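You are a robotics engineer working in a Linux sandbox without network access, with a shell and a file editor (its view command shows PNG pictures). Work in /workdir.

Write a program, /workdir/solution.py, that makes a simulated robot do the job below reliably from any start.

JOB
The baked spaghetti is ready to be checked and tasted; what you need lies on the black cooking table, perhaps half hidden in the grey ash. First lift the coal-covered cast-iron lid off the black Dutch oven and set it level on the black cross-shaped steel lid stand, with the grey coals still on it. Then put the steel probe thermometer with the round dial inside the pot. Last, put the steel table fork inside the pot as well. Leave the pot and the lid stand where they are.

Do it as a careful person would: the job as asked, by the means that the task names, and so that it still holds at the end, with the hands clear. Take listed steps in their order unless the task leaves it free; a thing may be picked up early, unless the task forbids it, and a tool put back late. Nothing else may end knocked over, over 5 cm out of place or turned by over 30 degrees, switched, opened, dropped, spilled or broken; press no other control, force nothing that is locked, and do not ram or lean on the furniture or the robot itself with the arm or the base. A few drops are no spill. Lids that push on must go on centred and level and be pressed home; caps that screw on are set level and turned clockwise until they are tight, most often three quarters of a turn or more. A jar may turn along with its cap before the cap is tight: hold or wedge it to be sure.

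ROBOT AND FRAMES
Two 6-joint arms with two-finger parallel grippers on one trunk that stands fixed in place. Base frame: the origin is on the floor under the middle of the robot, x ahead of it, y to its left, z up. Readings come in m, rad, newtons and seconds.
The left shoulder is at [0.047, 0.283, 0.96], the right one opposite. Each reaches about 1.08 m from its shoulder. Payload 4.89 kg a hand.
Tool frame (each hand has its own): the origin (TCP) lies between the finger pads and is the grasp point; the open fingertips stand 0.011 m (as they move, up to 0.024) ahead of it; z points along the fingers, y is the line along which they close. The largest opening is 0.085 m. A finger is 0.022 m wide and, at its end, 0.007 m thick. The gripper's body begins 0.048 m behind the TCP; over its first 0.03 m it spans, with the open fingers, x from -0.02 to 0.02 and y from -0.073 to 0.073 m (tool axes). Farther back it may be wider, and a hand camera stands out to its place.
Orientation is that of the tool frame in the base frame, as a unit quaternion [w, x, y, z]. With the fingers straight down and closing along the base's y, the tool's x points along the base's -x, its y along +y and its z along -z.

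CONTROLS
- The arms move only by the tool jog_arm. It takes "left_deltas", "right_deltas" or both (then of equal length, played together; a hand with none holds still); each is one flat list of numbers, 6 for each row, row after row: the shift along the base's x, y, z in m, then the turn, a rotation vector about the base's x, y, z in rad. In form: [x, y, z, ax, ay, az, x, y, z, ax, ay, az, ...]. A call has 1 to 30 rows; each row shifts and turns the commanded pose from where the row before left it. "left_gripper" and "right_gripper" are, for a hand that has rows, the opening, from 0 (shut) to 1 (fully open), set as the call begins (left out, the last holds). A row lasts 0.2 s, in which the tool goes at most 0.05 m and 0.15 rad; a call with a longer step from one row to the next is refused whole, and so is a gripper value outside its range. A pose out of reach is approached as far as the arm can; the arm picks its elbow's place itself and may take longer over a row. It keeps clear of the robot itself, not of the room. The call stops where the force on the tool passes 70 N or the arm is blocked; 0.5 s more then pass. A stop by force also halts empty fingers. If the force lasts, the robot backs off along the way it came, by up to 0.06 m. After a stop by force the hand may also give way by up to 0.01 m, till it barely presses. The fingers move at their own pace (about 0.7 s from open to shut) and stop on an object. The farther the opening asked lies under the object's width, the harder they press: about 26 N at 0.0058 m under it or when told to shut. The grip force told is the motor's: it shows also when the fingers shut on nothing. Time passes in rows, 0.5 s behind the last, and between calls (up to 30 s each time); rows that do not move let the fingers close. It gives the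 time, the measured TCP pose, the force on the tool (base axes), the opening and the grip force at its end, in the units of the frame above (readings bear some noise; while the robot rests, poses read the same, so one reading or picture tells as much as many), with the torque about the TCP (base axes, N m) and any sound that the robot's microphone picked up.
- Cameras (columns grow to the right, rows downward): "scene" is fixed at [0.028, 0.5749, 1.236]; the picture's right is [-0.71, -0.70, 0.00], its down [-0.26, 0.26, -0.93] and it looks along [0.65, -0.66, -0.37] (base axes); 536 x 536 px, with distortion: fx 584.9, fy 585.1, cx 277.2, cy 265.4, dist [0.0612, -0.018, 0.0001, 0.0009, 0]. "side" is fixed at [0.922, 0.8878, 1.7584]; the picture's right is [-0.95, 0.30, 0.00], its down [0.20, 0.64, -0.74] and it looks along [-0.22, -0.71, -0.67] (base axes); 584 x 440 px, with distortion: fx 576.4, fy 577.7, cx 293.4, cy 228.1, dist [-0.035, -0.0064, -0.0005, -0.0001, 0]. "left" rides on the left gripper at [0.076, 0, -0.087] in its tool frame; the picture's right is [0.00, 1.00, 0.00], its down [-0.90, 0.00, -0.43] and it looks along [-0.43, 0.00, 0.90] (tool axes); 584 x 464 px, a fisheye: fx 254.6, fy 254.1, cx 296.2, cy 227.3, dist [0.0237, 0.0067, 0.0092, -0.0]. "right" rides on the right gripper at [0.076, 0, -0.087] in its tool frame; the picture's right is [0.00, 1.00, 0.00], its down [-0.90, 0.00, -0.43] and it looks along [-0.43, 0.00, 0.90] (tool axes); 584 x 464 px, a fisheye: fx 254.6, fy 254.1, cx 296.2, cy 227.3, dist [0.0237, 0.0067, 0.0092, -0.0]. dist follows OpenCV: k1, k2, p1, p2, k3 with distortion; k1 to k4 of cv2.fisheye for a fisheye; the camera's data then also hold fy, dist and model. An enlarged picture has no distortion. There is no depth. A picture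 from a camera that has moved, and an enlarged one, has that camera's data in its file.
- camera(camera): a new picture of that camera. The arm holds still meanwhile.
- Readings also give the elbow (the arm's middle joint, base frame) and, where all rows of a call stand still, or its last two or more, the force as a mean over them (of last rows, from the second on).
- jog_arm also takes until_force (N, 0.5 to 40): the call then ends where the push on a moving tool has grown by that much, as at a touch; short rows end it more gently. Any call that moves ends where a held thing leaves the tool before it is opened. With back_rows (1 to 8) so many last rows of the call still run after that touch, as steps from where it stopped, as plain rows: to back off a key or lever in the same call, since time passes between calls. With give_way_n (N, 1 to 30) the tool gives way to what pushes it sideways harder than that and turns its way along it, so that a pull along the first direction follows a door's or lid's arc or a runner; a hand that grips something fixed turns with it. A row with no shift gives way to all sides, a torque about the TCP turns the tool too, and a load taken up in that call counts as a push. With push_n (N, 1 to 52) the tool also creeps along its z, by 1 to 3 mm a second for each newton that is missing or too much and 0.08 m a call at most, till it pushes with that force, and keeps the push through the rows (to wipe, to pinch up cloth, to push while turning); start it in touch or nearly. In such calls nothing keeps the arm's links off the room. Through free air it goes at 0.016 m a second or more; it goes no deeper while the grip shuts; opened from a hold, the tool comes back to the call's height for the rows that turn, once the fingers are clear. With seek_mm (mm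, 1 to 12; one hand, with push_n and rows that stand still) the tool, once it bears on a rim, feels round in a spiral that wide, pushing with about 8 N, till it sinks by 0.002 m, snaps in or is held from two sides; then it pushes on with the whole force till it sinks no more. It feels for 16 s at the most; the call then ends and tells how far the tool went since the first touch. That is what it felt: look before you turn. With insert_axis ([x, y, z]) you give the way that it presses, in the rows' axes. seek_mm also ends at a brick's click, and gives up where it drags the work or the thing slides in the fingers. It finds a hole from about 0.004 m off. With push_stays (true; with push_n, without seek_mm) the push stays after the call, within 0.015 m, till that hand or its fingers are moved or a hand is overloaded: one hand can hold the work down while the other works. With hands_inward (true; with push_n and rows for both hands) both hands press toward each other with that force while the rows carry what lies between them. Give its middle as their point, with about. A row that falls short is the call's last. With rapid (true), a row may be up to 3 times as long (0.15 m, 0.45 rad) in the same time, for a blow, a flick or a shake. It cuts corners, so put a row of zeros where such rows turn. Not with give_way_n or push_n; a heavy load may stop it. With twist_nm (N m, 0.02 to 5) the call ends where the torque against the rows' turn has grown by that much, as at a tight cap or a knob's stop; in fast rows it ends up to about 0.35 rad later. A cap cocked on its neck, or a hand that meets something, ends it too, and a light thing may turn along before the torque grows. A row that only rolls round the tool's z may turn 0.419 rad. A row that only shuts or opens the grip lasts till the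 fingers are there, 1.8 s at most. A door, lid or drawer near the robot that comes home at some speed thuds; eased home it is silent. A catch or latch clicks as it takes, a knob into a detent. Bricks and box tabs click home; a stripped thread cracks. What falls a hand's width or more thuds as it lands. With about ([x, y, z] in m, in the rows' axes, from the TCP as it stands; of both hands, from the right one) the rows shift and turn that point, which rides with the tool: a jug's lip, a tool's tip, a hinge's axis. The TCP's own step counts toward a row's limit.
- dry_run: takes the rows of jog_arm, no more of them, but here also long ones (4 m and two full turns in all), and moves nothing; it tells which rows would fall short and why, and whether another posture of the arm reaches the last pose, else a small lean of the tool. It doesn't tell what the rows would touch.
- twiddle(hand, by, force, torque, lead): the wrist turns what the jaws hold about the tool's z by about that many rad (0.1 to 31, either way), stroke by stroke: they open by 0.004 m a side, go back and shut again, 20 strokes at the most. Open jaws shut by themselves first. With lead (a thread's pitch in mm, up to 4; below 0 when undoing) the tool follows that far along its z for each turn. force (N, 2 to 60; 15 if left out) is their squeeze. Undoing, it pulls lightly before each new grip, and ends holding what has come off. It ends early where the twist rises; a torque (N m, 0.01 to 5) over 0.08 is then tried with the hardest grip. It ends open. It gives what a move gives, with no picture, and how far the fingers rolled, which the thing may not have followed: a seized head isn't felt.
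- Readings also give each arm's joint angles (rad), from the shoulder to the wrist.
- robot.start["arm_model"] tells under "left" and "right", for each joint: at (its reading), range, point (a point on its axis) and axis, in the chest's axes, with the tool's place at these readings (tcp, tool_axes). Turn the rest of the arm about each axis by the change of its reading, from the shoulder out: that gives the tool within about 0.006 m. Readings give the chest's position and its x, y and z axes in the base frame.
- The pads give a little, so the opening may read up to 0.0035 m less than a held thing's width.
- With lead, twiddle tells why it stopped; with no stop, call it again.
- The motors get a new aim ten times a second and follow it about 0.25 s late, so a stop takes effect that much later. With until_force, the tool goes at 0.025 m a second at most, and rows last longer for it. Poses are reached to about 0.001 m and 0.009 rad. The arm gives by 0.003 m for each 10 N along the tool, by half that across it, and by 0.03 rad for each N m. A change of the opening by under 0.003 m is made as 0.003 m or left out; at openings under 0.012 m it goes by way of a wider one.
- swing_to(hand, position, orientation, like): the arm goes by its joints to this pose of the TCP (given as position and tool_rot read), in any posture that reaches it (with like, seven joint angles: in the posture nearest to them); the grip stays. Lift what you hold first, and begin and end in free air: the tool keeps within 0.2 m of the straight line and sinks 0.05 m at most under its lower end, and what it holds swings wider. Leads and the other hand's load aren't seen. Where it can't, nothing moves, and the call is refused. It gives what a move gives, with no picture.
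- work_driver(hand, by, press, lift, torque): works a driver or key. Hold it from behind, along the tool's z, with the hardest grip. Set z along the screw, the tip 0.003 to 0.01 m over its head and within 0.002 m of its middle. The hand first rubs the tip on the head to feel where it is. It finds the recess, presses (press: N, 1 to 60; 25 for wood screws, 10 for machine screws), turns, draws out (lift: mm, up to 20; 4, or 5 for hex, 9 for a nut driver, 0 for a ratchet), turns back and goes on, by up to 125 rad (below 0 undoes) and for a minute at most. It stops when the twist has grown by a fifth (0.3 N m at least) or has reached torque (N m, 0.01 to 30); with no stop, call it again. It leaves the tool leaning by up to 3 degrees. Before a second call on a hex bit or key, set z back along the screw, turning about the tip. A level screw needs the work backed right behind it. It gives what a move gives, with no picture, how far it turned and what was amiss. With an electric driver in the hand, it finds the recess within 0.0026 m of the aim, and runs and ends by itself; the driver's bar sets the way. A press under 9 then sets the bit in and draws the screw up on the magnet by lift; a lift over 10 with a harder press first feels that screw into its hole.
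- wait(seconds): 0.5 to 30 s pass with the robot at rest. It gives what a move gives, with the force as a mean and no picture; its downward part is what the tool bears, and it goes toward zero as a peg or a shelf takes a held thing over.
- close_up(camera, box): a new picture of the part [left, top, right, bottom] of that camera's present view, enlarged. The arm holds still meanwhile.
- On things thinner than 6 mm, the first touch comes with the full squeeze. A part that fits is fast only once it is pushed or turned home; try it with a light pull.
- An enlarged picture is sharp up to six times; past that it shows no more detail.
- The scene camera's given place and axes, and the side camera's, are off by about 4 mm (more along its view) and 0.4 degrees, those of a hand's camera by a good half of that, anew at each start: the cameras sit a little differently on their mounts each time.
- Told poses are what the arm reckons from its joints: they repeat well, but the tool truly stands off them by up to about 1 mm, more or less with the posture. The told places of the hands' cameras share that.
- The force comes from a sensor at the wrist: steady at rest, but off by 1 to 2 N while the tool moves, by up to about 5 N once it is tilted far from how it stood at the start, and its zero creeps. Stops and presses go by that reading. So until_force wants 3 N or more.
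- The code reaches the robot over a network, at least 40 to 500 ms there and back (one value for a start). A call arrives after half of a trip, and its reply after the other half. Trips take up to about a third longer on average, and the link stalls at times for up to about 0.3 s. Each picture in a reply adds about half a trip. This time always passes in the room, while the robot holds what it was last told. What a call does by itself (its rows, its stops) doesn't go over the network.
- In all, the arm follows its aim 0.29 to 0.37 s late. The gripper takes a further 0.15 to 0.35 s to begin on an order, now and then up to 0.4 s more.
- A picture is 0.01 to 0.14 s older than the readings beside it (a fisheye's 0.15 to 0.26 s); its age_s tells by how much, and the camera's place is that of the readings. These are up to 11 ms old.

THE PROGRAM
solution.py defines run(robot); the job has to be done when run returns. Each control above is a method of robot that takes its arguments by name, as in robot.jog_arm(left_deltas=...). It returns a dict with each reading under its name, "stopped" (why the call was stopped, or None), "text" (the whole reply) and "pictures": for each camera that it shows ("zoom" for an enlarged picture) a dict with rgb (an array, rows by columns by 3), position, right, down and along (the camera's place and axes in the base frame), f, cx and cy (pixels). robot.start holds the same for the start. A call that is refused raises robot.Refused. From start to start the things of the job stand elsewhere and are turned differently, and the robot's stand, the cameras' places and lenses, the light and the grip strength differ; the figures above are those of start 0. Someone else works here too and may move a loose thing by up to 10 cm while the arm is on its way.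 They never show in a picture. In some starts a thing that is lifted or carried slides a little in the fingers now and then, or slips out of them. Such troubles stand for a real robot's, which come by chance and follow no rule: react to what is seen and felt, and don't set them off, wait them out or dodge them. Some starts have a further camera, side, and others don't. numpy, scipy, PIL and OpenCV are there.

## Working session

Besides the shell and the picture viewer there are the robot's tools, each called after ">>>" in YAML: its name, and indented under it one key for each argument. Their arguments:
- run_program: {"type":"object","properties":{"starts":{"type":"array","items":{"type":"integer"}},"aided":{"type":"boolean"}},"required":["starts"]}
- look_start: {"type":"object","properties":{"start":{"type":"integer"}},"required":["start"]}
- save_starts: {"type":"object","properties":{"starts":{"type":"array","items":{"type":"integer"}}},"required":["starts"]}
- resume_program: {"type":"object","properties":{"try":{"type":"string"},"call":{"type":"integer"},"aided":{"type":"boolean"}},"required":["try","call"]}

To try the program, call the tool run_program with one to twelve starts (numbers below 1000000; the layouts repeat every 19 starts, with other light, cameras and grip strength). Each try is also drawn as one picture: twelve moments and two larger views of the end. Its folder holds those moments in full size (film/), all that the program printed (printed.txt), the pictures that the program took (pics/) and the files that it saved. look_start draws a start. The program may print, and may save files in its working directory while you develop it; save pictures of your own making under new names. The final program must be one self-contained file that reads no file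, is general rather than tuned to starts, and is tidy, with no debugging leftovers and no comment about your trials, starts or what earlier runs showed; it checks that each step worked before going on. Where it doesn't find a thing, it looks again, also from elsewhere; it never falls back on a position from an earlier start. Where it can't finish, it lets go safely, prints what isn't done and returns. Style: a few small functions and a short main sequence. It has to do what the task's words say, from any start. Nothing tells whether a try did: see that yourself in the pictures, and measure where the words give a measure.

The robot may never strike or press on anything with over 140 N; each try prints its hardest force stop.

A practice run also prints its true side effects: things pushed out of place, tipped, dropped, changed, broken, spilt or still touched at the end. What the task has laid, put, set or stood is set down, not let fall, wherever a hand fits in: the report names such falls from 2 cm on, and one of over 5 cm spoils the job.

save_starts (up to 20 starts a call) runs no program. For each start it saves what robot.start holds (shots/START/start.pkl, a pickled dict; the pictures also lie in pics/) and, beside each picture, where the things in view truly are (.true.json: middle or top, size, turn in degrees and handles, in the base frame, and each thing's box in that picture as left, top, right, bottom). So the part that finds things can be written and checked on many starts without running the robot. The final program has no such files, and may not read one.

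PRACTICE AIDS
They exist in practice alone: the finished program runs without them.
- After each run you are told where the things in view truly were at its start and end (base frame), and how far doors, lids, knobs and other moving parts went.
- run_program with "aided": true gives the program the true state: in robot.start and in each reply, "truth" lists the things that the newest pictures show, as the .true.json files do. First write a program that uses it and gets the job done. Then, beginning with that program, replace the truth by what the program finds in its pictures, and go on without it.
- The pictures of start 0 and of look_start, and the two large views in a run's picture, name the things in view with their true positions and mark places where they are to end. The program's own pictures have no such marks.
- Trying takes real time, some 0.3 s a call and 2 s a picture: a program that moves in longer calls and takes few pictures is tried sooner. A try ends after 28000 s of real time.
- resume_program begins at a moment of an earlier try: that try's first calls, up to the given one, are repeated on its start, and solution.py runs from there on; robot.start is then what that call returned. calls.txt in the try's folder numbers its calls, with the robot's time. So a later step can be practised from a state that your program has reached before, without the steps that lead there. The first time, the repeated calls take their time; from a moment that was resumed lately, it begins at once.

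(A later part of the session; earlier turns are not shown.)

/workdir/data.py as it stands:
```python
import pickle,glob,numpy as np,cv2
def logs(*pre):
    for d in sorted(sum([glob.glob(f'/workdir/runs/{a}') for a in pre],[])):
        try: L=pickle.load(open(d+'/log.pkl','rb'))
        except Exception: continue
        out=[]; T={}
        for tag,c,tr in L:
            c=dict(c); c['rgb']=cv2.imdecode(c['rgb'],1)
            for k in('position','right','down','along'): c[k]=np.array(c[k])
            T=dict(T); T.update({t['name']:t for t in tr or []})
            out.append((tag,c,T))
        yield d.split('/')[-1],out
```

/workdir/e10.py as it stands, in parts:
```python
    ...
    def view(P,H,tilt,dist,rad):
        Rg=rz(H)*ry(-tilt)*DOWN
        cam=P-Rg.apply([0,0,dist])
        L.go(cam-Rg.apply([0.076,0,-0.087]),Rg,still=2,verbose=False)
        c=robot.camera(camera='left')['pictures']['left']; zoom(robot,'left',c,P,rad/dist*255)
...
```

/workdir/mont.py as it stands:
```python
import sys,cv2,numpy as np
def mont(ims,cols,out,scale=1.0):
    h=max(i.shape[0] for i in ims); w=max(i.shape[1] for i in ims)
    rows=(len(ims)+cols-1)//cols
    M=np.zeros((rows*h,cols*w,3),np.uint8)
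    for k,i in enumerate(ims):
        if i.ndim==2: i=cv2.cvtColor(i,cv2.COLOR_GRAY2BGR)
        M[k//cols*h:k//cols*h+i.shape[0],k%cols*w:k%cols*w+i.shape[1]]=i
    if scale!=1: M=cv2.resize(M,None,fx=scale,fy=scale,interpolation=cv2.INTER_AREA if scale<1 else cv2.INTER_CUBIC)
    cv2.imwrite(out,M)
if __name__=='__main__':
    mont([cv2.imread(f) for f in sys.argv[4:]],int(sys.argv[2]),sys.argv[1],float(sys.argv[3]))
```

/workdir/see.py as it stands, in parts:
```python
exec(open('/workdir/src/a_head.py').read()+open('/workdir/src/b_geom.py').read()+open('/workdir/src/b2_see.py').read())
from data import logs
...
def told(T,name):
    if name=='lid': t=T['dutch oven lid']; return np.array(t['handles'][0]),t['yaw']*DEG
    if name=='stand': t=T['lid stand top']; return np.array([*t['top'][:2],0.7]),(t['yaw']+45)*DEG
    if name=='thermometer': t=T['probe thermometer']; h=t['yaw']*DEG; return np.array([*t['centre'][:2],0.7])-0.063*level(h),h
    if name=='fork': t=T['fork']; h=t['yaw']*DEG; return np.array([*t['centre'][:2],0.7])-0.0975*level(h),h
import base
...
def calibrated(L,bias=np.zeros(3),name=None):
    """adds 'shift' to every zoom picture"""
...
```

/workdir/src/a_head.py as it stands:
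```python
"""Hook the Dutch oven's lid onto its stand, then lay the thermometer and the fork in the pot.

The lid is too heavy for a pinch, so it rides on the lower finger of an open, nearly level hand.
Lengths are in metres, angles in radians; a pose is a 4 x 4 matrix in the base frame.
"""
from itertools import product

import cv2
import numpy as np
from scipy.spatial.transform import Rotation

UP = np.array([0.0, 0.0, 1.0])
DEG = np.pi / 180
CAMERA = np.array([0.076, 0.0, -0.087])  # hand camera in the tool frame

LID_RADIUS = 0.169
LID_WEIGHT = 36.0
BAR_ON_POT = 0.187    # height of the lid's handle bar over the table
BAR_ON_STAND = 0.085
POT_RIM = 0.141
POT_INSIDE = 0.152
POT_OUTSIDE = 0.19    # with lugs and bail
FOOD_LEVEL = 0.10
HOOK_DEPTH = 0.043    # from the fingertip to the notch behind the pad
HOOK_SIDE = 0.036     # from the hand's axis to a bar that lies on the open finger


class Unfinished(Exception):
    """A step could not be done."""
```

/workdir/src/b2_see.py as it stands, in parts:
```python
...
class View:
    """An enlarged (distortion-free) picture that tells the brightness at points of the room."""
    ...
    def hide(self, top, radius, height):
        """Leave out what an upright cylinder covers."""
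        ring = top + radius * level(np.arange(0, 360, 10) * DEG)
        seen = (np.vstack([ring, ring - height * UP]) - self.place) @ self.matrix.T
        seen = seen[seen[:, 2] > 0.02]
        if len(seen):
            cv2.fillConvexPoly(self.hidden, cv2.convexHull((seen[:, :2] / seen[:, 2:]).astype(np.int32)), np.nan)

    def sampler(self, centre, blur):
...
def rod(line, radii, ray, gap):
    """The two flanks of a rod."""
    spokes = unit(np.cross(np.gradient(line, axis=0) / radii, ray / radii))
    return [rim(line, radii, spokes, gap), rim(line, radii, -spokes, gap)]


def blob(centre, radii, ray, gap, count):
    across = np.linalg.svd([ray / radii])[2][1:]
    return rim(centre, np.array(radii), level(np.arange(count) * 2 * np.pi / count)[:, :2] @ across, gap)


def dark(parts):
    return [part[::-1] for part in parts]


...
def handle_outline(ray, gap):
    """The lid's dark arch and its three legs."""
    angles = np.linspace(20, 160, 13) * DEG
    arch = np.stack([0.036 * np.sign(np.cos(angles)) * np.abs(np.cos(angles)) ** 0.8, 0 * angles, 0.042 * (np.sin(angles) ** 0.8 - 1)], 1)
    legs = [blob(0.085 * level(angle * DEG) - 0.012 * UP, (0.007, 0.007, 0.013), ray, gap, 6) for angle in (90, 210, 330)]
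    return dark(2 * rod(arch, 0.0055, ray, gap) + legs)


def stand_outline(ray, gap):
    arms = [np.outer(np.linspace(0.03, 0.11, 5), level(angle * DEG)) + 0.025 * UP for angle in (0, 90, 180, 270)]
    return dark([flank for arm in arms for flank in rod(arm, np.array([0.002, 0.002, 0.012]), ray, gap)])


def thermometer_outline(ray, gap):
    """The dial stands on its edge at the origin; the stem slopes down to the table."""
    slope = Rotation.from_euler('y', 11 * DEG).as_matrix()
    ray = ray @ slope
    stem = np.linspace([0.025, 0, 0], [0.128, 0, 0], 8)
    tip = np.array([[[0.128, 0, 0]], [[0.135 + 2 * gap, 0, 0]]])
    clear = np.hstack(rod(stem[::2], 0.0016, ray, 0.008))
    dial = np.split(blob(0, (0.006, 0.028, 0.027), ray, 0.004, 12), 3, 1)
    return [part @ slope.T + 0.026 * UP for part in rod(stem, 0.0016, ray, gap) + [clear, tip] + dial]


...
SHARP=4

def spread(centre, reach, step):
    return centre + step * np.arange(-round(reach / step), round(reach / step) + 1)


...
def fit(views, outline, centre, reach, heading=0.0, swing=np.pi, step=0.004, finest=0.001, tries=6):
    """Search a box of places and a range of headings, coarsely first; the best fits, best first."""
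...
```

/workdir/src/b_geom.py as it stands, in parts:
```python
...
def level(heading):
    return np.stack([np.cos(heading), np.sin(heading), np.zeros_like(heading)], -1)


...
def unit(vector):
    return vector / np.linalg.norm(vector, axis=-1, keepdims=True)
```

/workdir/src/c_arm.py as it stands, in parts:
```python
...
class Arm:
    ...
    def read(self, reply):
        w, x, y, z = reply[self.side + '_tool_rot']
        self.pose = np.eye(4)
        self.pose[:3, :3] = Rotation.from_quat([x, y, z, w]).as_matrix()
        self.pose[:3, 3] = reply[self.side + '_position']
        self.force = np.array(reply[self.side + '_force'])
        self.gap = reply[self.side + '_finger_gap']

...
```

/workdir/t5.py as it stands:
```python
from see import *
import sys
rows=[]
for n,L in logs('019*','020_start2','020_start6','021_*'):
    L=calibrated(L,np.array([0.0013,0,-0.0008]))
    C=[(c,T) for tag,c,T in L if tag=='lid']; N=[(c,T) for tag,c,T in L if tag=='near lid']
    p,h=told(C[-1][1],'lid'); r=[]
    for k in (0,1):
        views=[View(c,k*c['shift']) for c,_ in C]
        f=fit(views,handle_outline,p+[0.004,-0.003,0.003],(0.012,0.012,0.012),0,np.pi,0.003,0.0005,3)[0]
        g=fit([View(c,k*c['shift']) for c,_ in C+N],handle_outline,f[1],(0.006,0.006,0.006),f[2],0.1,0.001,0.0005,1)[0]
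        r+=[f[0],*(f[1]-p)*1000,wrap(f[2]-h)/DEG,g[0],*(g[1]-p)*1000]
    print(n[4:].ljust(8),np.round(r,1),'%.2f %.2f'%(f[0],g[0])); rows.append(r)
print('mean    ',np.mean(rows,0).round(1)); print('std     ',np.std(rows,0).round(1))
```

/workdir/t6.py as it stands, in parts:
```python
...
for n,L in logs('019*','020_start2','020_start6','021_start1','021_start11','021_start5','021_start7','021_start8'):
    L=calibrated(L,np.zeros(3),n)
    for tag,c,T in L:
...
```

```bash
cd /workdir && python3 - <<'E'
s=open('src/b2_see.py').read()
a=s.index('    angles = np.linspace(20, 160, 13)'); b=s.index('def stand_outline')
s=s[:a]+'''    arc = level(np.linspace(15, 165, 15) * DEG)[:, [0, 2, 1]]
    arch = np.sign(arc) * np.abs(arc) ** 0.9 * [0.0345, 0, 0.05] - 0.0485 * UP
    legs = [np.hstack(rod(0.085 * level(angle * DEG) - np.outer([0.025, 0.015, 0.005], UP), 0.0083, ray, gap)) for angle in (90, 210, 330)]
    return dark([half for flank in rod(arch, 0.0047, ray, gap) for half in np.array_split(flank, 2, 1)] + legs)


'''+s[b:]
open('src/b2_see.py','w').write(s)
s=open('t5.py').read().replace("np.array([0.0013,0,-0.0008]))","np.zeros(3),n)").replace("from see import *","from see import *\nimport see,sys; see.SHARP=float(sys.argv[1])")
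open('t5.py','w').write(s)
E
python3 t5.py 4; python3 t5.py 2 | tail -2
```

```text
start0   [ 0.7  0.6  1.5  0.4  1.   0.6 -0.4  1.5  2.9  0.7  0.6  0.4 -0.4  1.   0.7  1.1  0.4 -0.9] 0.72 0.72
start2   [ 0.7 -0.9  1.1 -6.4  0.8  0.6 -1.9  1.6 -4.4  0.8 -0.9  1.5 -1.1  0.5  0.8 -0.9  2.  -1.6] 0.82 0.79
start6   [ 0.9 -1.2  3.   0.4  0.4  0.7 -0.7  2.5 -0.6  0.9 -0.9  1.1 -1.1  0.4  0.8 -0.9  1.6 -1.6] 0.87 0.81
start1   [ 0.6  2.1 -4.5 -3.8 -0.8  0.6  3.1 -2.   0.8  0.8  0.3 -0.8 -1.5 -0.   0.7  0.3  0.3  0. ] 0.77 0.75
start10  [  0.7  -0.1   1.1 -10.1  -0.2   0.5  -0.1   0.6  -9.1   0.7  -0.1   0.4  -3.8   0.2   0.6  -0.6   0.4   0.2] 0.70 0.64
start11  [ 0.8 -0.9  0.  -4.1 -0.9  0.8 -1.4 -1.  -4.1  0.8 -0.9 -1.5 -0.8  0.4  0.8 -0.4 -1.  -1.3] 0.84 0.81
start3   [ 0.7  2.9  0.4 -4.5  0.5  0.6  1.4 -0.6 -2.   0.8  1.7 -0.4 -2.6  0.5  0.7  1.2  0.1 -0.6] 0.77 0.74
start4   [  0.6   0.2  -6.8 -12.8   0.7   0.5   0.8  -5.8  -6.3   0.8   0.6  -1.9  -4.5   0.2   0.7   0.1  -1.4  -2.5] 0.79 0.73
start5   [ 0.8 -0.9  2.2 -6.7 -1.1  0.6 -0.9  1.7 -4.7  0.9 -0.1  0.4 -1.9  0.1  0.8 -0.1  0.4 -1.9] 0.87 0.80
start7   [ 0.8  1.  -2.6 -3.4 -0.4  0.6  1.5 -2.6 -4.9  0.8  1.  -1.5 -3.   0.5  0.8  0.5 -1.  -0.5] 0.82 0.78
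start8   [ 0.8 -0.1  0.4  0.4  0.5  0.7 -0.6  0.4 -2.1  0.9 -0.1 -0.4  1.1  0.5  0.8 -0.1 -0.4  0.1] 0.85 0.77
mean     [ 0.7  0.2 -0.4 -4.6  0.   0.6  0.1 -0.3 -3.1  0.8  0.1 -0.2 -1.8  0.4  0.8  0.   0.1 -1. ]
std      [0.1 1.3 2.9 4.1 0.7 0.1 1.4 2.3 3.2 0.1 0.8 1.1 1.5 0.3 0.  0.7 1.  0.9]
mean     [ 0.6  0.3 -0.3 -3.8  0.2  0.5  0.2 -0.6 -3.1  0.7  0.1 -0.1 -1.2  0.3  0.6  0.2 -0.2 -0.8]
std      [0.1 1.4 2.5 4.9 0.5 0.1 1.1 2.4 3.1 0.  0.7 1.  1.7 0.2 0.  0.7 1.  0.8]
```

```bash
cd /workdir && cat > t3.py <<'E'
from see import *
import see,sys
see.SHARP=float(sys.argv[1])
for n,L in logs('019*','020_start2','020_start6','021_*'):
    L=calibrated(L,np.zeros(3),n)
    S=[(c,T) for tag,c,T in L if tag=='survey']; T=S[-1][1]; views=[View(c,c['shift']) for c,_ in S]
    print(n[4:].ljust(8),end='')
    for v in views: v.hide(told(T,'lid')[0]-0.02*UP,0.19,0.15)
    for name,o,z,sw,step in(('stand',stand_outline,.7,np.pi/4,0.004),('thermometer',thermometer_outline,.7,np.pi,0.004),('fork',fork_outline,.7,np.pi,0.004)):
        p,h=told(T,name)
        F=sorted(sum([fit([v],o,[0.75,v.place[1],z],(0.4,0.35,0),0,sw,step,tries=8) for v in views],[]),key=lambda f:-f[0])
        good=[f for f in F if np.linalg.norm(f[1]-p)<0.015]; bad=[f for f in F if np.linalg.norm(f[1]-p)>0.03]
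        print('|',name[:4],'%.2f'%good[0][0] if good else 'MISS',['%.2f'%fit([v],o,p,(0.006,0.006,0),h,0.05,0.002)[0][0] for v in views],'%.2f'%bad[0][0]+str(bad[0][1][:2].round(2)) if bad else '-',end=' ')
    print()
E
time python3 t3.py 4 | tr -d "'" > /tmp/o1 & python3 t3.py 2 | tr -d "'" > /tmp/o2; wait; cat /tmp/o1; echo; cat /tmp/o2
```

```text
start0  | stan 0.64 [0.64, 0.71] 0.41[ 0.42 -0.49] | ther 0.53 [0.54, 0.55] 0.59[ 0.74 -0.48] | fork MISS [0.65, 0.40] 0.49[ 0.93 -0.51] 
start2  | stan 0.62 [0.63, 0.68] 0.46[ 0.6  -0.44] | ther 0.76 [0.58, 0.71] 0.62[0.64 0.26] | fork 0.57 [0.54, 0.35] 0.51[0.65 0.09] 
start6  | stan 0.67 [0.67, 0.69] 0.44[ 0.6  -0.49] | ther 0.72 [0.62, 0.69] 0.55[0.64 0.2 ] | fork MISS [0.46, 0.51] 0.45[1.04 0.45] 
start1  | stan 0.47 [0.46, 0.43] 0.40[0.74 0.55] | ther MISS [0.41, 0.46] 0.56[0.61 0.31] | fork 0.75 [0.78, 0.25] 0.46[ 0.38 -0.18] 
start10 | stan 0.62 [0.61, 0.73] 0.45[ 0.62 -0.4 ] | ther 0.76 [0.62, 0.76] 0.59[0.7 0.3] | fork 0.71 [0.68, 0.26] 0.50[0.7 0.1] 
start11 | stan 0.59 [0.59, 0.70] 0.37[ 0.56 -0.5 ] | ther 0.53 [0.51, 0.55] 0.55[0.56 0.2 ] | fork 0.66 [0.65, 0.35] 0.47[ 0.56 -0.  ] 
start3  | stan 0.63 [0.63, 0.61] 0.39[ 0.72 -0.49] | ther MISS [0.41, 0.55] 0.55[ 1.03 -0.43] | fork 0.75 [0.75, 0.55] 0.54[ 0.5  -0.54] 
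start4  | stan 0.65 [0.65, 0.70] 0.45[ 0.6  -0.49] | ther 0.62 [0.63, 0.63] 0.57[ 0.65 -0.48] | fork 0.52 [0.50, 0.51] 0.55[ 0.65 -0.5 ] 
start5  | stan 0.60 [0.60, 0.69] 0.44[ 0.58 -0.44] | ther 0.50 [0.55, 0.51] 0.52[0.86 0.49] | fork MISS [0.50, 0.28] 0.49[0.6  0.08] 
start7  | stan 0.61 [0.61, 0.70] 0.42[0.58 0.45] | ther 0.53 [0.57, 0.53] 0.60[0.6 0.2] | fork 0.59 [0.59, 0.47] 0.46[0.5  0.41] 
start8  | stan 0.60 [0.57, 0.60] 0.50[0.69 0.11] | ther 0.83 [0.64, 0.84] 0.56[0.67 0.09] | fork 0.69 [0.70, 0.58] 0.46[0.54 0.37] 

start0  | stan 0.44 [0.44, 0.56] 0.36[ 1.09 -0.17] | ther 0.53 [0.51, 0.51] 0.50[0.56 0.2 ] | fork 0.52 [0.52, 0.36] 0.43[ 0.55 -0.49] 
start2  | stan 0.49 [0.50, 0.56] 0.41[ 0.6  -0.44] | ther 0.66 [0.54, 0.65] 0.53[0.65 0.26] | fork 0.49 [0.47, 0.31] 0.42[ 0.6  -0.44] 
start6  | stan 0.47 [0.47, 0.54] 0.41[ 0.53 -0.49] | ther 0.62 [0.54, 0.62] 0.45[0.35 0.04] | fork 0.38 [0.39, 0.43] 0.38[ 0.65 -0.11] 
start1  | stan 0.38 [0.38, 0.39] 0.35[ 0.77 -0.38] | ther 0.46 [0.46, 0.43] 0.45[ 0.52 -0.11] | fork 0.63 [0.67, 0.25] 0.38[0.51 0.  ] 
start10 | stan 0.44 [0.44, 0.58] 0.39[ 0.69 -0.4 ] | ther 0.66 [0.56, 0.65] 0.52[0.71 0.3 ] | fork 0.56 [0.54, 0.23] 0.41[0.7 0.1] 
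start11 | stan 0.42 [0.43, 0.55] 0.32[ 0.69 -0.49] | ther 0.50 [0.49, 0.51] 0.45[0.56 0.2 ] | fork 0.51 [0.49, 0.30] 0.40[ 0.55 -0.5 ] 
start3  | stan 0.47 [0.43, 0.46] 0.37[ 0.73 -0.49] | ther MISS [0.37, 0.53] 0.47[ 1.03 -0.43] | fork 0.66 [0.64, 0.49] 0.50[ 0.5  -0.54] 
start4  | stan 0.47 [0.47, 0.58] 0.40[0.6  0.46] | ther 0.59 [0.57, 0.59] 0.46[ 0.36 -0.37] | fork 0.40 [0.40, 0.43] 0.51[ 0.65 -0.5 ] 
start5  | stan 0.44 [0.43, 0.56] 0.38[0.6  0.26] | ther 0.48 [0.51, 0.48] 0.45[ 0.61 -0.17] | fork MISS [0.41, 0.25] 0.39[ 0.61 -0.04] 
start7  | stan 0.44 [0.44, 0.55] 0.40[0.58 0.45] | ther 0.53 [0.55, 0.53] 0.49[0.6 0.2] | fork MISS [0.48, 0.41] 0.38[0.71 0.39] 
start8  | stan 0.42 [0.42, 0.41] 0.44[0.69 0.11] | ther 0.76 [0.54, 0.75] 0.49[0.7  0.11] | fork 0.57 [0.56, 0.47] 0.41[0.81 0.3 ] 
real	6m9.457s
user	6m13.285s
sys	0m0.169s
```

```bash
cd /workdir && cat >> see.py <<'E'
cv2.setNumThreads(1)
def parts_at(v,o,p,h,gap=0.0015):
    b=v.sampler(p,gap/2); spin=Rotation.from_euler('z',h).as_matrix()
    return np.array([np.nanmean(np.tanh(SHARP*(b(p[None],P[0]@spin.T)-b(p[None],P[1]@spin.T)))) for P in o(unit(p-v.place)@spin,gap)])
def crop(c,o,p,h,size=0.26,gap=0.0015,px=440):
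    v=View(c,c['shift']); mid=p+0.07*level(h); q=(mid-v.place)@v.matrix.T; u,w=q[:2]/q[2]
    half=size/2*c['f']/q[2]; sc=px/2/half
    M=np.array([[sc,0,px/2-u*sc],[0,sc,px/2-w*sc]]); im=cv2.warpAffine(np.ascontiguousarray(c['rgb'][...,::-1]),M,(px,px),flags=cv2.INTER_CUBIC)
    spin=Rotation.from_euler('z',h).as_matrix(); P=np.hstack(o(unit(p-v.place)@spin,gap))@spin.T+p
    for Q,col in zip(P,((0,200,0),(0,0,255))):
        q=(Q-v.place)@v.matrix.T; q=q[:,:2]/q[:,2:]@M[:,:2]+M[:,2]
        for x in q: cv2.circle(im,tuple(x.round().astype(int)),1,col,-1)
    return im
E
export OMP_NUM_THREADS=1 OPENBLAS_NUM_THREADS=1; python3 - <<'E' 2>/dev/null
from see import *
from mont import mont
ims=[]
for n,L in logs('021_start1','021_start5'):
    L=calibrated(L,np.zeros(3),n)
    for name,o,tags in(('thermometer',thermometer_outline,('survey','probe thermometer','near probe thermometer')),('fork',fork_outline,('survey','fork','near fork'))):
        for tag,c,T in L:
            if tag in tags and not(name=='fork' and tag=='survey' and c['side']=='right'):
                p,h=told(T,name); v=View(c,c['shift']); f=fit([v],o,p,(0.004,0.004,0),h,0.04,0.002)[0]
                print(n,tag,'%.2f'%f[0],((f[1]-p)*1000).round(),parts_at(v,o,f[1],f[2]).round(1)); ims.append(crop(c,o,f[1],f[2],px=380))
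        if name=='fork': ims.append(ims[-1]*0)
mont(ims,5,'v/a.png')
E
```

```text
021_start1 survey 0.41 [-1. -3.  0.] [ 1.   1.   1.   1.   0.  -0.3  0.8]
021_start1 survey 0.51 [3. 0. 0.] [0.9 0.5 0.9 1.  0.1 0.5 0.6]
021_start1 probe thermometer 0.54 [-3.  0.  0.] [0.9 0.9 1.  0.7 0.5 0.  0.8]
021_start1 probe thermometer 0.87 [1. 0. 0.] [1. 1. 1. 1. 1. 1. 1.]
021_start1 near probe thermometer 0.50 [ 0. -3.  0.] [1.  0.9 0.9 0.8 0.1 0.1 1. ]
021_start1 survey 0.78 [ 0. -1.  0.] [0.7 0.9 0.8 1.  1.  1.  1. ]
021_start1 fork 0.38 [0. 2. 0.] [0.7 0.3 0.9 0.2 0.9 0.1 0.1]
021_start1 fork 0.39 [ 2. -1.  0.] [ 1.   0.5  0.9  0.1  1.   0.2 -0. ]
021_start1 near fork 0.28 [ 2. -2.  0.] [ 0.7 -0.3  0.8  0.7  0.9  0.   0. ]
021_start5 survey 0.55 [ 6. -5.  0.] [0.9 0.7 0.7 0.9 0.1 0.5 1. ]
021_start5 survey 0.51 [3. 4. 0.] [1.  1.  1.  0.9 0.3 0.4 0.2]
021_start5 probe thermometer 0.75 [ 0. -5.  0.] [1.  1.  1.  1.  1.  0.7 0.6]
021_start5 probe thermometer 0.37 [2. 1. 0.] [ 1.   1.   1.   1.   0.1 -0.4  0.6]
021_start5 near probe thermometer 0.55 [ 1. -4.  0.] [0.9 1.  0.9 0.9 0.1 0.3 0.8]
021_start5 survey 0.50 [ 5. -2.  0.] [ 0.8  0.7  0.9  0.8  0.9  0.6 -0.1]
021_start5 fork 0.35 [2. 0. 0.] [ 0.7  0.3  0.8  0.3  0.9 -0.   0.2]
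021_start5 fork 0.40 [ 2. -2.  0.] [1.  0.4 0.9 0.5 0.9 0.1 0. ]
021_start5 near fork 0.30 [ 3. -1.  0.] [ 0.4  0.6  0.3  0.1  1.   0.2 -0. ]
```

View /workdir/v/a.png

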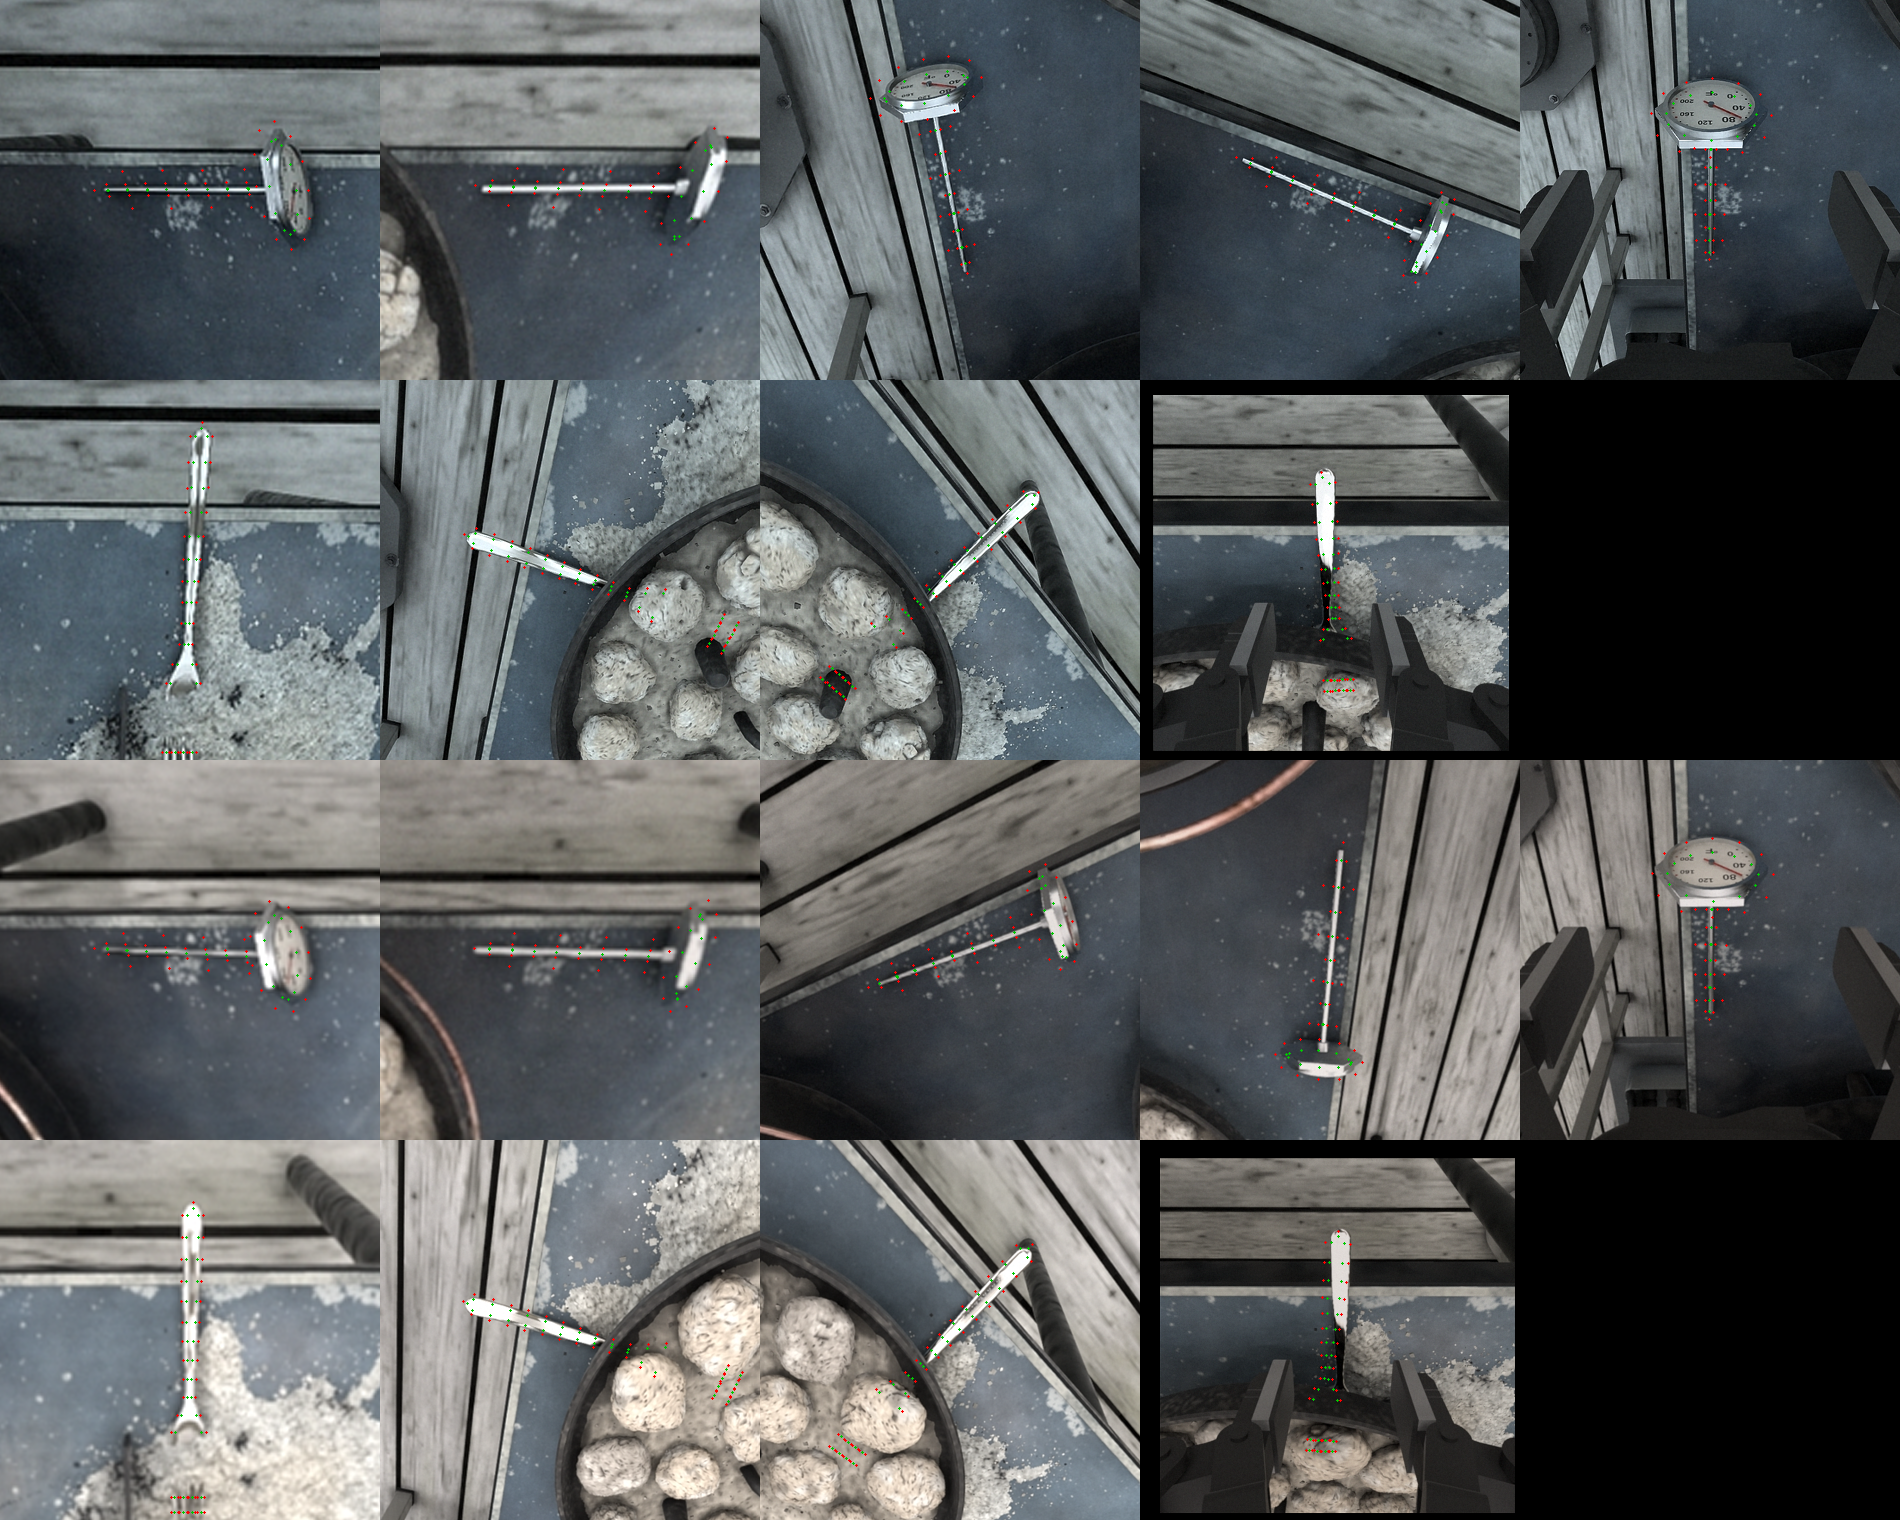

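```bash
cd /workdir && python3 - <<'E'
s=open('src/b2_see.py').read()
a=s.index('def thermometer_outline')
s=s[:a]+'''def versus(points, *shifts):
    """Points that are lighter than their neighbours at the shifts."""
    return np.hstack([np.stack([points, points + shift]) for shift in shifts])


def halves(parts):
    return [half for part in parts for half in np.array_split(part, 2, 1)]


def thermometer_outline(ray, gap):
    """The stem slopes down to the table from the dial, whose top flat mirrors the sky."""
    stem = np.linspace([-0.038, 0, 0.022], [0.064, 0, 0.002], 8)
    flat = np.linspace([-0.057, -0.011, 0.0515], [-0.057, 0.011, 0.0515], 3)
    ahead = np.array([1.0, 0, 0])
    return ([np.hstack(rod(stem[1::2], 0.0016, ray, 0.007)), versus(stem[-1:], 0.009 * ahead + gap * ahead, 0.025 * ahead)]
            + halves(rod(stem, 0.0016, ray, gap)) + [versus(flat, side * 0.01 * ahead, side * 0.03 * ahead) for side in (1, -1)])


def cutlery_handle(steps, widths, ray, gap):
    line = np.linspace([steps[0] + 0.005, 0, 0.006], [steps[-1], 0, 0.006], 12)
    radii = np.outer(np.interp(line[:, 0], steps, widths), [1, 1, 0.2])
    end = versus(np.array([[steps[0] + gap + 0.001, 0, 0.006]]), [-2 * gap - 0.002, 0, 0], [-0.02, 0, 0])
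    return [np.hstack(rod(line[::3], radii[::3], ray, 0.006)), end] + halves(rod(line, radii, ray, gap))


def fork_outline(ray, gap):
    tines = [np.hstack(rod(np.array([[0.082, y, 0.014], [0.092, y, 0.018]]), 0.0012, ray, min(gap, 0.002))) for y in (-0.01, -0.0033, 0.0033, 0.01)]
    return cutlery_handle((-0.096, -0.056, 0.014, 0.036), (0.0052, 0.0052, 0.0025, 0.01), ray, gap) + halves([np.hstack(tines)])


def spoon_outline(ray, gap):
    return cutlery_handle((-0.07, -0.05, 0.02), (0.0046, 0.0046, 0.002), ray, gap) + halves([blob([0.048, 0, 0.005], (0.023, 0.014, 0.002), ray, gap, 12)])


def agreement(samplers, outlines, places):
    """How well all parts of the outlines are seen at each place: 0 is chance, 1 a perfect fit."""
    total = seen = 0
    for brightness, parts in zip(samplers, outlines):
        sizes = [part.shape[1] for part in parts]
        shares = np.float32(np.eye(len(parts)) / sizes).repeat(sizes, 1)
        light, shade = np.hstack(parts)
        contrast = np.tanh(SHARP * (brightness(places, light) - brightness(places, shade)))
        known = np.isfinite(contrast)
        total, seen = total + shares @ np.where(known, contrast, 0), seen + shares @ known
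    return 1 - np.sqrt(np.mean((1 - (total + 0.03) / (seen + 0.1)) ** 2, 0))


def best_fits(views, outline, places, headings, gap):
    """For each heading the best place, as (score, place, heading). The first part picks the places to try."""
    centre = places.mean(0)
    samplers = [view.sampler(centre, gap / 2) for view in views]
    for heading in headings:
        spin = Rotation.from_euler('z', heading).as_matrix()
        outlines = [[part @ spin.T for part in outline(unit(centre - view.place) @ spin, gap)] for view in views]
        likely = places[np.argsort(agreement(samplers, [parts[:1] for parts in outlines], places))[-800:]]
        scores = agreement(samplers, outlines, likely)
        yield scores.max(), likely[scores.argmax()], heading
SHARP=3

'''+s[s.index('\ndef spread('):].replace("// 5000","// 10000")
open('src/b2_see.py','w').write(s)
s=open('see.py').read()
s=s.replace("-0.063*level(h),h",",h").replace("-0.0975*level(h),h",",h").replace("mid=p+0.07*level(h)","mid=p")
s="import os; os.environ['OMP_NUM_THREADS']=os.environ['OPENBLAS_NUM_THREADS']='1'\n"+s
open('see.py','w').write(s)
E
cat > t7.py <<'E'
from see import *
import warnings; warnings.simplefilter('ignore')
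for name,o,tags in(('thermometer',thermometer_outline,('survey','probe thermometer','near probe thermometer')),('fork',fork_outline,('survey','fork','near fork'))):
  R={}
  for n,L in logs('019*','020_start2','020_start6','021_*'):
    L=calibrated(L,np.zeros(3),n)
    for tag,c,T in L:
        if tag in tags and not(name=='fork' and tag=='survey' and c['side']=='right') and not (n[-1]=='8' and tag!='survey'):
            p,h=told(T,name); v=View(c,c['shift']); v.hide(told(T,'lid')[0]-0.02*UP,0.172,0.03)
            f=fit([v],o,p,(0.006,0.006,0),h,0.04,0.002)[0]
            R.setdefault(tag,[]).append([f[0],*(f[1]-p)[:2]*1000,(f[2]-h)/DEG,*parts_at(v,o,f[1],f[2])])
  for tag,r in R.items(): print(name,tag,'\n  mean',np.nanmean(r,0).round(2),'\n  std ',np.nanstd(r,0).round(2),'\n  min ',np.nanmin(r,0).round(2))
E
python3 t7.py
```

```text
thermometer survey 
  mean [ 0.89  0.82 -1.64 -0.1   0.94  0.96  0.95  0.97  0.96  0.97  0.99  0.95] 
  std  [0.05 1.64 2.4  0.33 0.06 0.05 0.06 0.03 0.06 0.04 0.01 0.05] 
  min  [ 0.72 -3.   -6.   -1.15  0.81  0.82  0.79  0.9   0.69  0.82  0.96  0.86]
thermometer probe thermometer 
  mean [ 0.92 -0.35 -0.5   0.23  0.97  0.99  0.98  0.99  0.99  1.    0.97  0.96] 
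  std  [0.01 1.31 2.11 0.58 0.02 0.01 0.01 0.01 0.01 0.   0.03 0.02] 
  min  [ 0.9  -3.   -4.   -1.15  0.92  0.98  0.95  0.98  0.96  0.99  0.91  0.93]
thermometer near probe thermometer 
  mean [ 0.83 -0.6  -1.2  -0.11  0.8   0.86  0.9   0.95  0.92  0.9   0.94  0.87] 
  std  [0.03 0.8  0.98 0.34 0.06 0.08 0.06 0.02 0.05 0.04 0.02 0.07] 
  min  [ 0.78 -2.   -2.   -1.15  0.7   0.67  0.81  0.9   0.83  0.83  0.9   0.75]
fork survey 
  mean [ 0.63  1.91 -1.73 -0.1   0.84  0.84  0.81  0.79  0.84  0.84  0.45  0.4 ] 
  std  [0.08 2.35 2.05 0.33 0.14 0.12 0.12 0.08 0.11 0.06 0.25 0.28] 
  min  [ 0.49 -3.   -5.   -1.15  0.52  0.51  0.65  0.66  0.64  0.75  0.01 -0.05]
fork fork 
  mean [ 0.59  2.75 -0.8  -0.52  0.81  0.87  0.89  0.98  0.84  1.     nan   nan] 
  std  [0.02 2.53 2.27 2.19 0.12 0.06 0.1  0.02 0.11 0.    nan  nan] 
  min  [ 0.54 -3.   -5.   -4.58  0.32  0.74  0.68  0.91  0.65  0.99   nan   nan]
fork near fork 
  mean [ 0.42  1.8  -6.2  -3.67  0.52  0.78  0.43  0.71  0.44  0.32   nan   nan] 
  std  [0.02 1.78 3.84 2.75 0.1  0.18 0.11 0.31 0.15 0.15  nan  nan] 
  min  [ 0.4  -2.   -9.   -4.58  0.38  0.5   0.26 -0.13  0.33  0.15   nan   nan]
```

```bash
cd /workdir && cat > t3.py <<'E'
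from see import *
import see,sys
for n,L in list(logs('019*','020_start2','020_start6','021_*'))[int(sys.argv[1])::2]:
    L=calibrated(L,np.zeros(3),n); t=time.time()
    S=[(c,T) for tag,c,T in L if tag=='survey']; T=S[-1][1]; views=[View(c,c['shift']) for c,_ in S]
    print(n[4:].ljust(8),end='')
    for v in views: v.hide(told(T,'lid')[0]-0.02*UP,0.19,0.15)
    for name,o,z,sw,step in(('stand',stand_outline,.7,np.pi/4,0.004),('thermometer',thermometer_outline,.7,np.pi,0.004),('fork',fork_outline,.7,np.pi,0.004)):
        p,h=told(T,name)
        F=sorted(sum([fit([v],o,[0.75,v.place[1],z],(0.4,0.35,0),0,sw,step,tries=30) for v in views],[]),key=lambda f:-f[0])
        good=[f for f in F if np.linalg.norm(f[1]-p)<0.015]; bad=[f for f in F if np.linalg.norm(f[1]-p)>0.03]
        print('|',name[:4],'%.2f'%good[0][0] if good else 'MISS','%.2f'%bad[0][0]+str((bad[0][1]-told(T,'stand')[0])[:2].round(2)) if bad else '-',end=' ')
    print('%.0fs'%(time.time()-t))
E
python3 t3.py 0 > /tmp/o1 & python3 t3.py 1 > /tmp/o2; wait; cat /tmp/o1 /tmp/o2
```

```text
start0  | stan 0.59 0.43[ 0.25 -0.26] | ther 0.93 0.68[-0.06 -0.65] | fork 0.64 0.54[-0.11 -0.65] 3s
start6  | stan 0.63 0.43[-0.27 -0.65] | ther 0.91 0.60[-0.22 -0.05] | fork 0.49 0.48[ 0.16 -0.73] 3s
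start10 | stan 0.58 0.45[-0.23 -0.66] | ther 0.90 0.70[-0.15  0.28] | fork 0.71 0.54[ 0.16 -0.54] 3s
start3  | stan 0.58 0.45[ 0.18 -0.3 ] | ther 0.93 0.64[-0.15 -0.65] | fork 0.72 0.61[-0.12 -0.65] 3s
start5  | stan 0.57 0.45[-0.24 -0.65] | ther 0.92 0.60[0.1  0.29] | fork 0.50 0.49[ 0.02 -0.78] 3s
start8  | stan 0.55 0.49[-0.24  0.17] | ther 0.92 0.69[-0.23  0.08] | fork 0.72 0.56[-0.23 -0.43] 3s
start2  | stan 0.61 0.45[-0.27 -0.65] | ther 0.93 0.76[-0.15  0.29] | fork 0.62 0.52[-0.15 -0.65] 3s
start1  | stan 0.45 0.43[ 0.05 -0.65] | ther 0.74 0.69[0.08 0.29] | fork 0.71 0.50[ 0.05 -0.78] 3s
start11 | stan 0.55 0.40[ 0.12 -0.67] | ther 0.92 0.57[0.1  0.29] | fork 0.67 0.50[-0.22 -0.07] 3s
start4  | stan 0.61 0.46[ 0.15 -0.69] | ther 0.93 0.62[-0.22 -0.05] | fork 0.53 0.61[-0.12 -0.66] 3s
start7  | stan 0.57 0.43[ 0.03 -0.73] | ther 0.93 0.60[-0.21 -0.05] | fork 0.61 0.49[0.08 0.29] 3s
```

```bash
cd /workdir && cat > t7.py <<'E'
from see import *
import warnings; warnings.simplefilter('ignore')
from mont import mont
ims=[]
for name,o,tags in(('stand',stand_outline,('survey','stand')),):
  R={}
  for n,L in logs('019*','020_start2','020_start6','021_*'):
    L=calibrated(L,np.zeros(3),n)
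    for tag,c,T in L:
        if tag in tags and not(tag=='survey' and c['side']=='right'):
            p,h=told(T,name); v=View(c,c['shift']); v.hide(told(T,'lid')[0]-0.02*UP,0.172,0.03)
            f=fit([v],o,p,(0.006,0.006,0),h,0.04,0.002)[0]
            R.setdefault(tag,[]).append([f[0],*(f[1]-p)[:2]*1000,(f[2]-h)/DEG,*parts_at(v,o,f[1],f[2])])
            if n in('021_start1','021_start8'): ims.append(crop(c,o,f[1],f[2],0.32,px=560))
  for tag,r in R.items(): print(name,tag,'\n  mean',np.nanmean(r,0).round(2),'\n  std ',np.nanstd(r,0).round(2),'\n  min ',np.nanmin(r,0).round(2))
mont(ims,3,'v/a.png')
E
python3 t7.py
```

```text
stand survey 
  mean [ 0.57  0.   -1.09  0.    0.69  0.56  0.64  0.49  0.83  0.79  0.48  0.53] 
  std  [0.05 1.76 2.43 0.   0.12 0.09 0.06 0.12 0.07 0.11 0.11 0.2 ] 
  min  [ 0.45 -2.   -5.    0.    0.42  0.36  0.55  0.2   0.69  0.57  0.3   0.08]
stand stand 
  mean [ 0.59 -0.73 -0.68 -0.52  0.64  0.57  0.64  0.65  0.67  0.67  0.67  0.65] 
  std  [0.06 1.68 1.26 0.67 0.21 0.07 0.12 0.16 0.08 0.18 0.21 0.18] 
  min  [ 0.43 -3.   -3.   -1.15  0.15  0.43  0.35  0.31  0.47  0.24  0.39  0.04]
```

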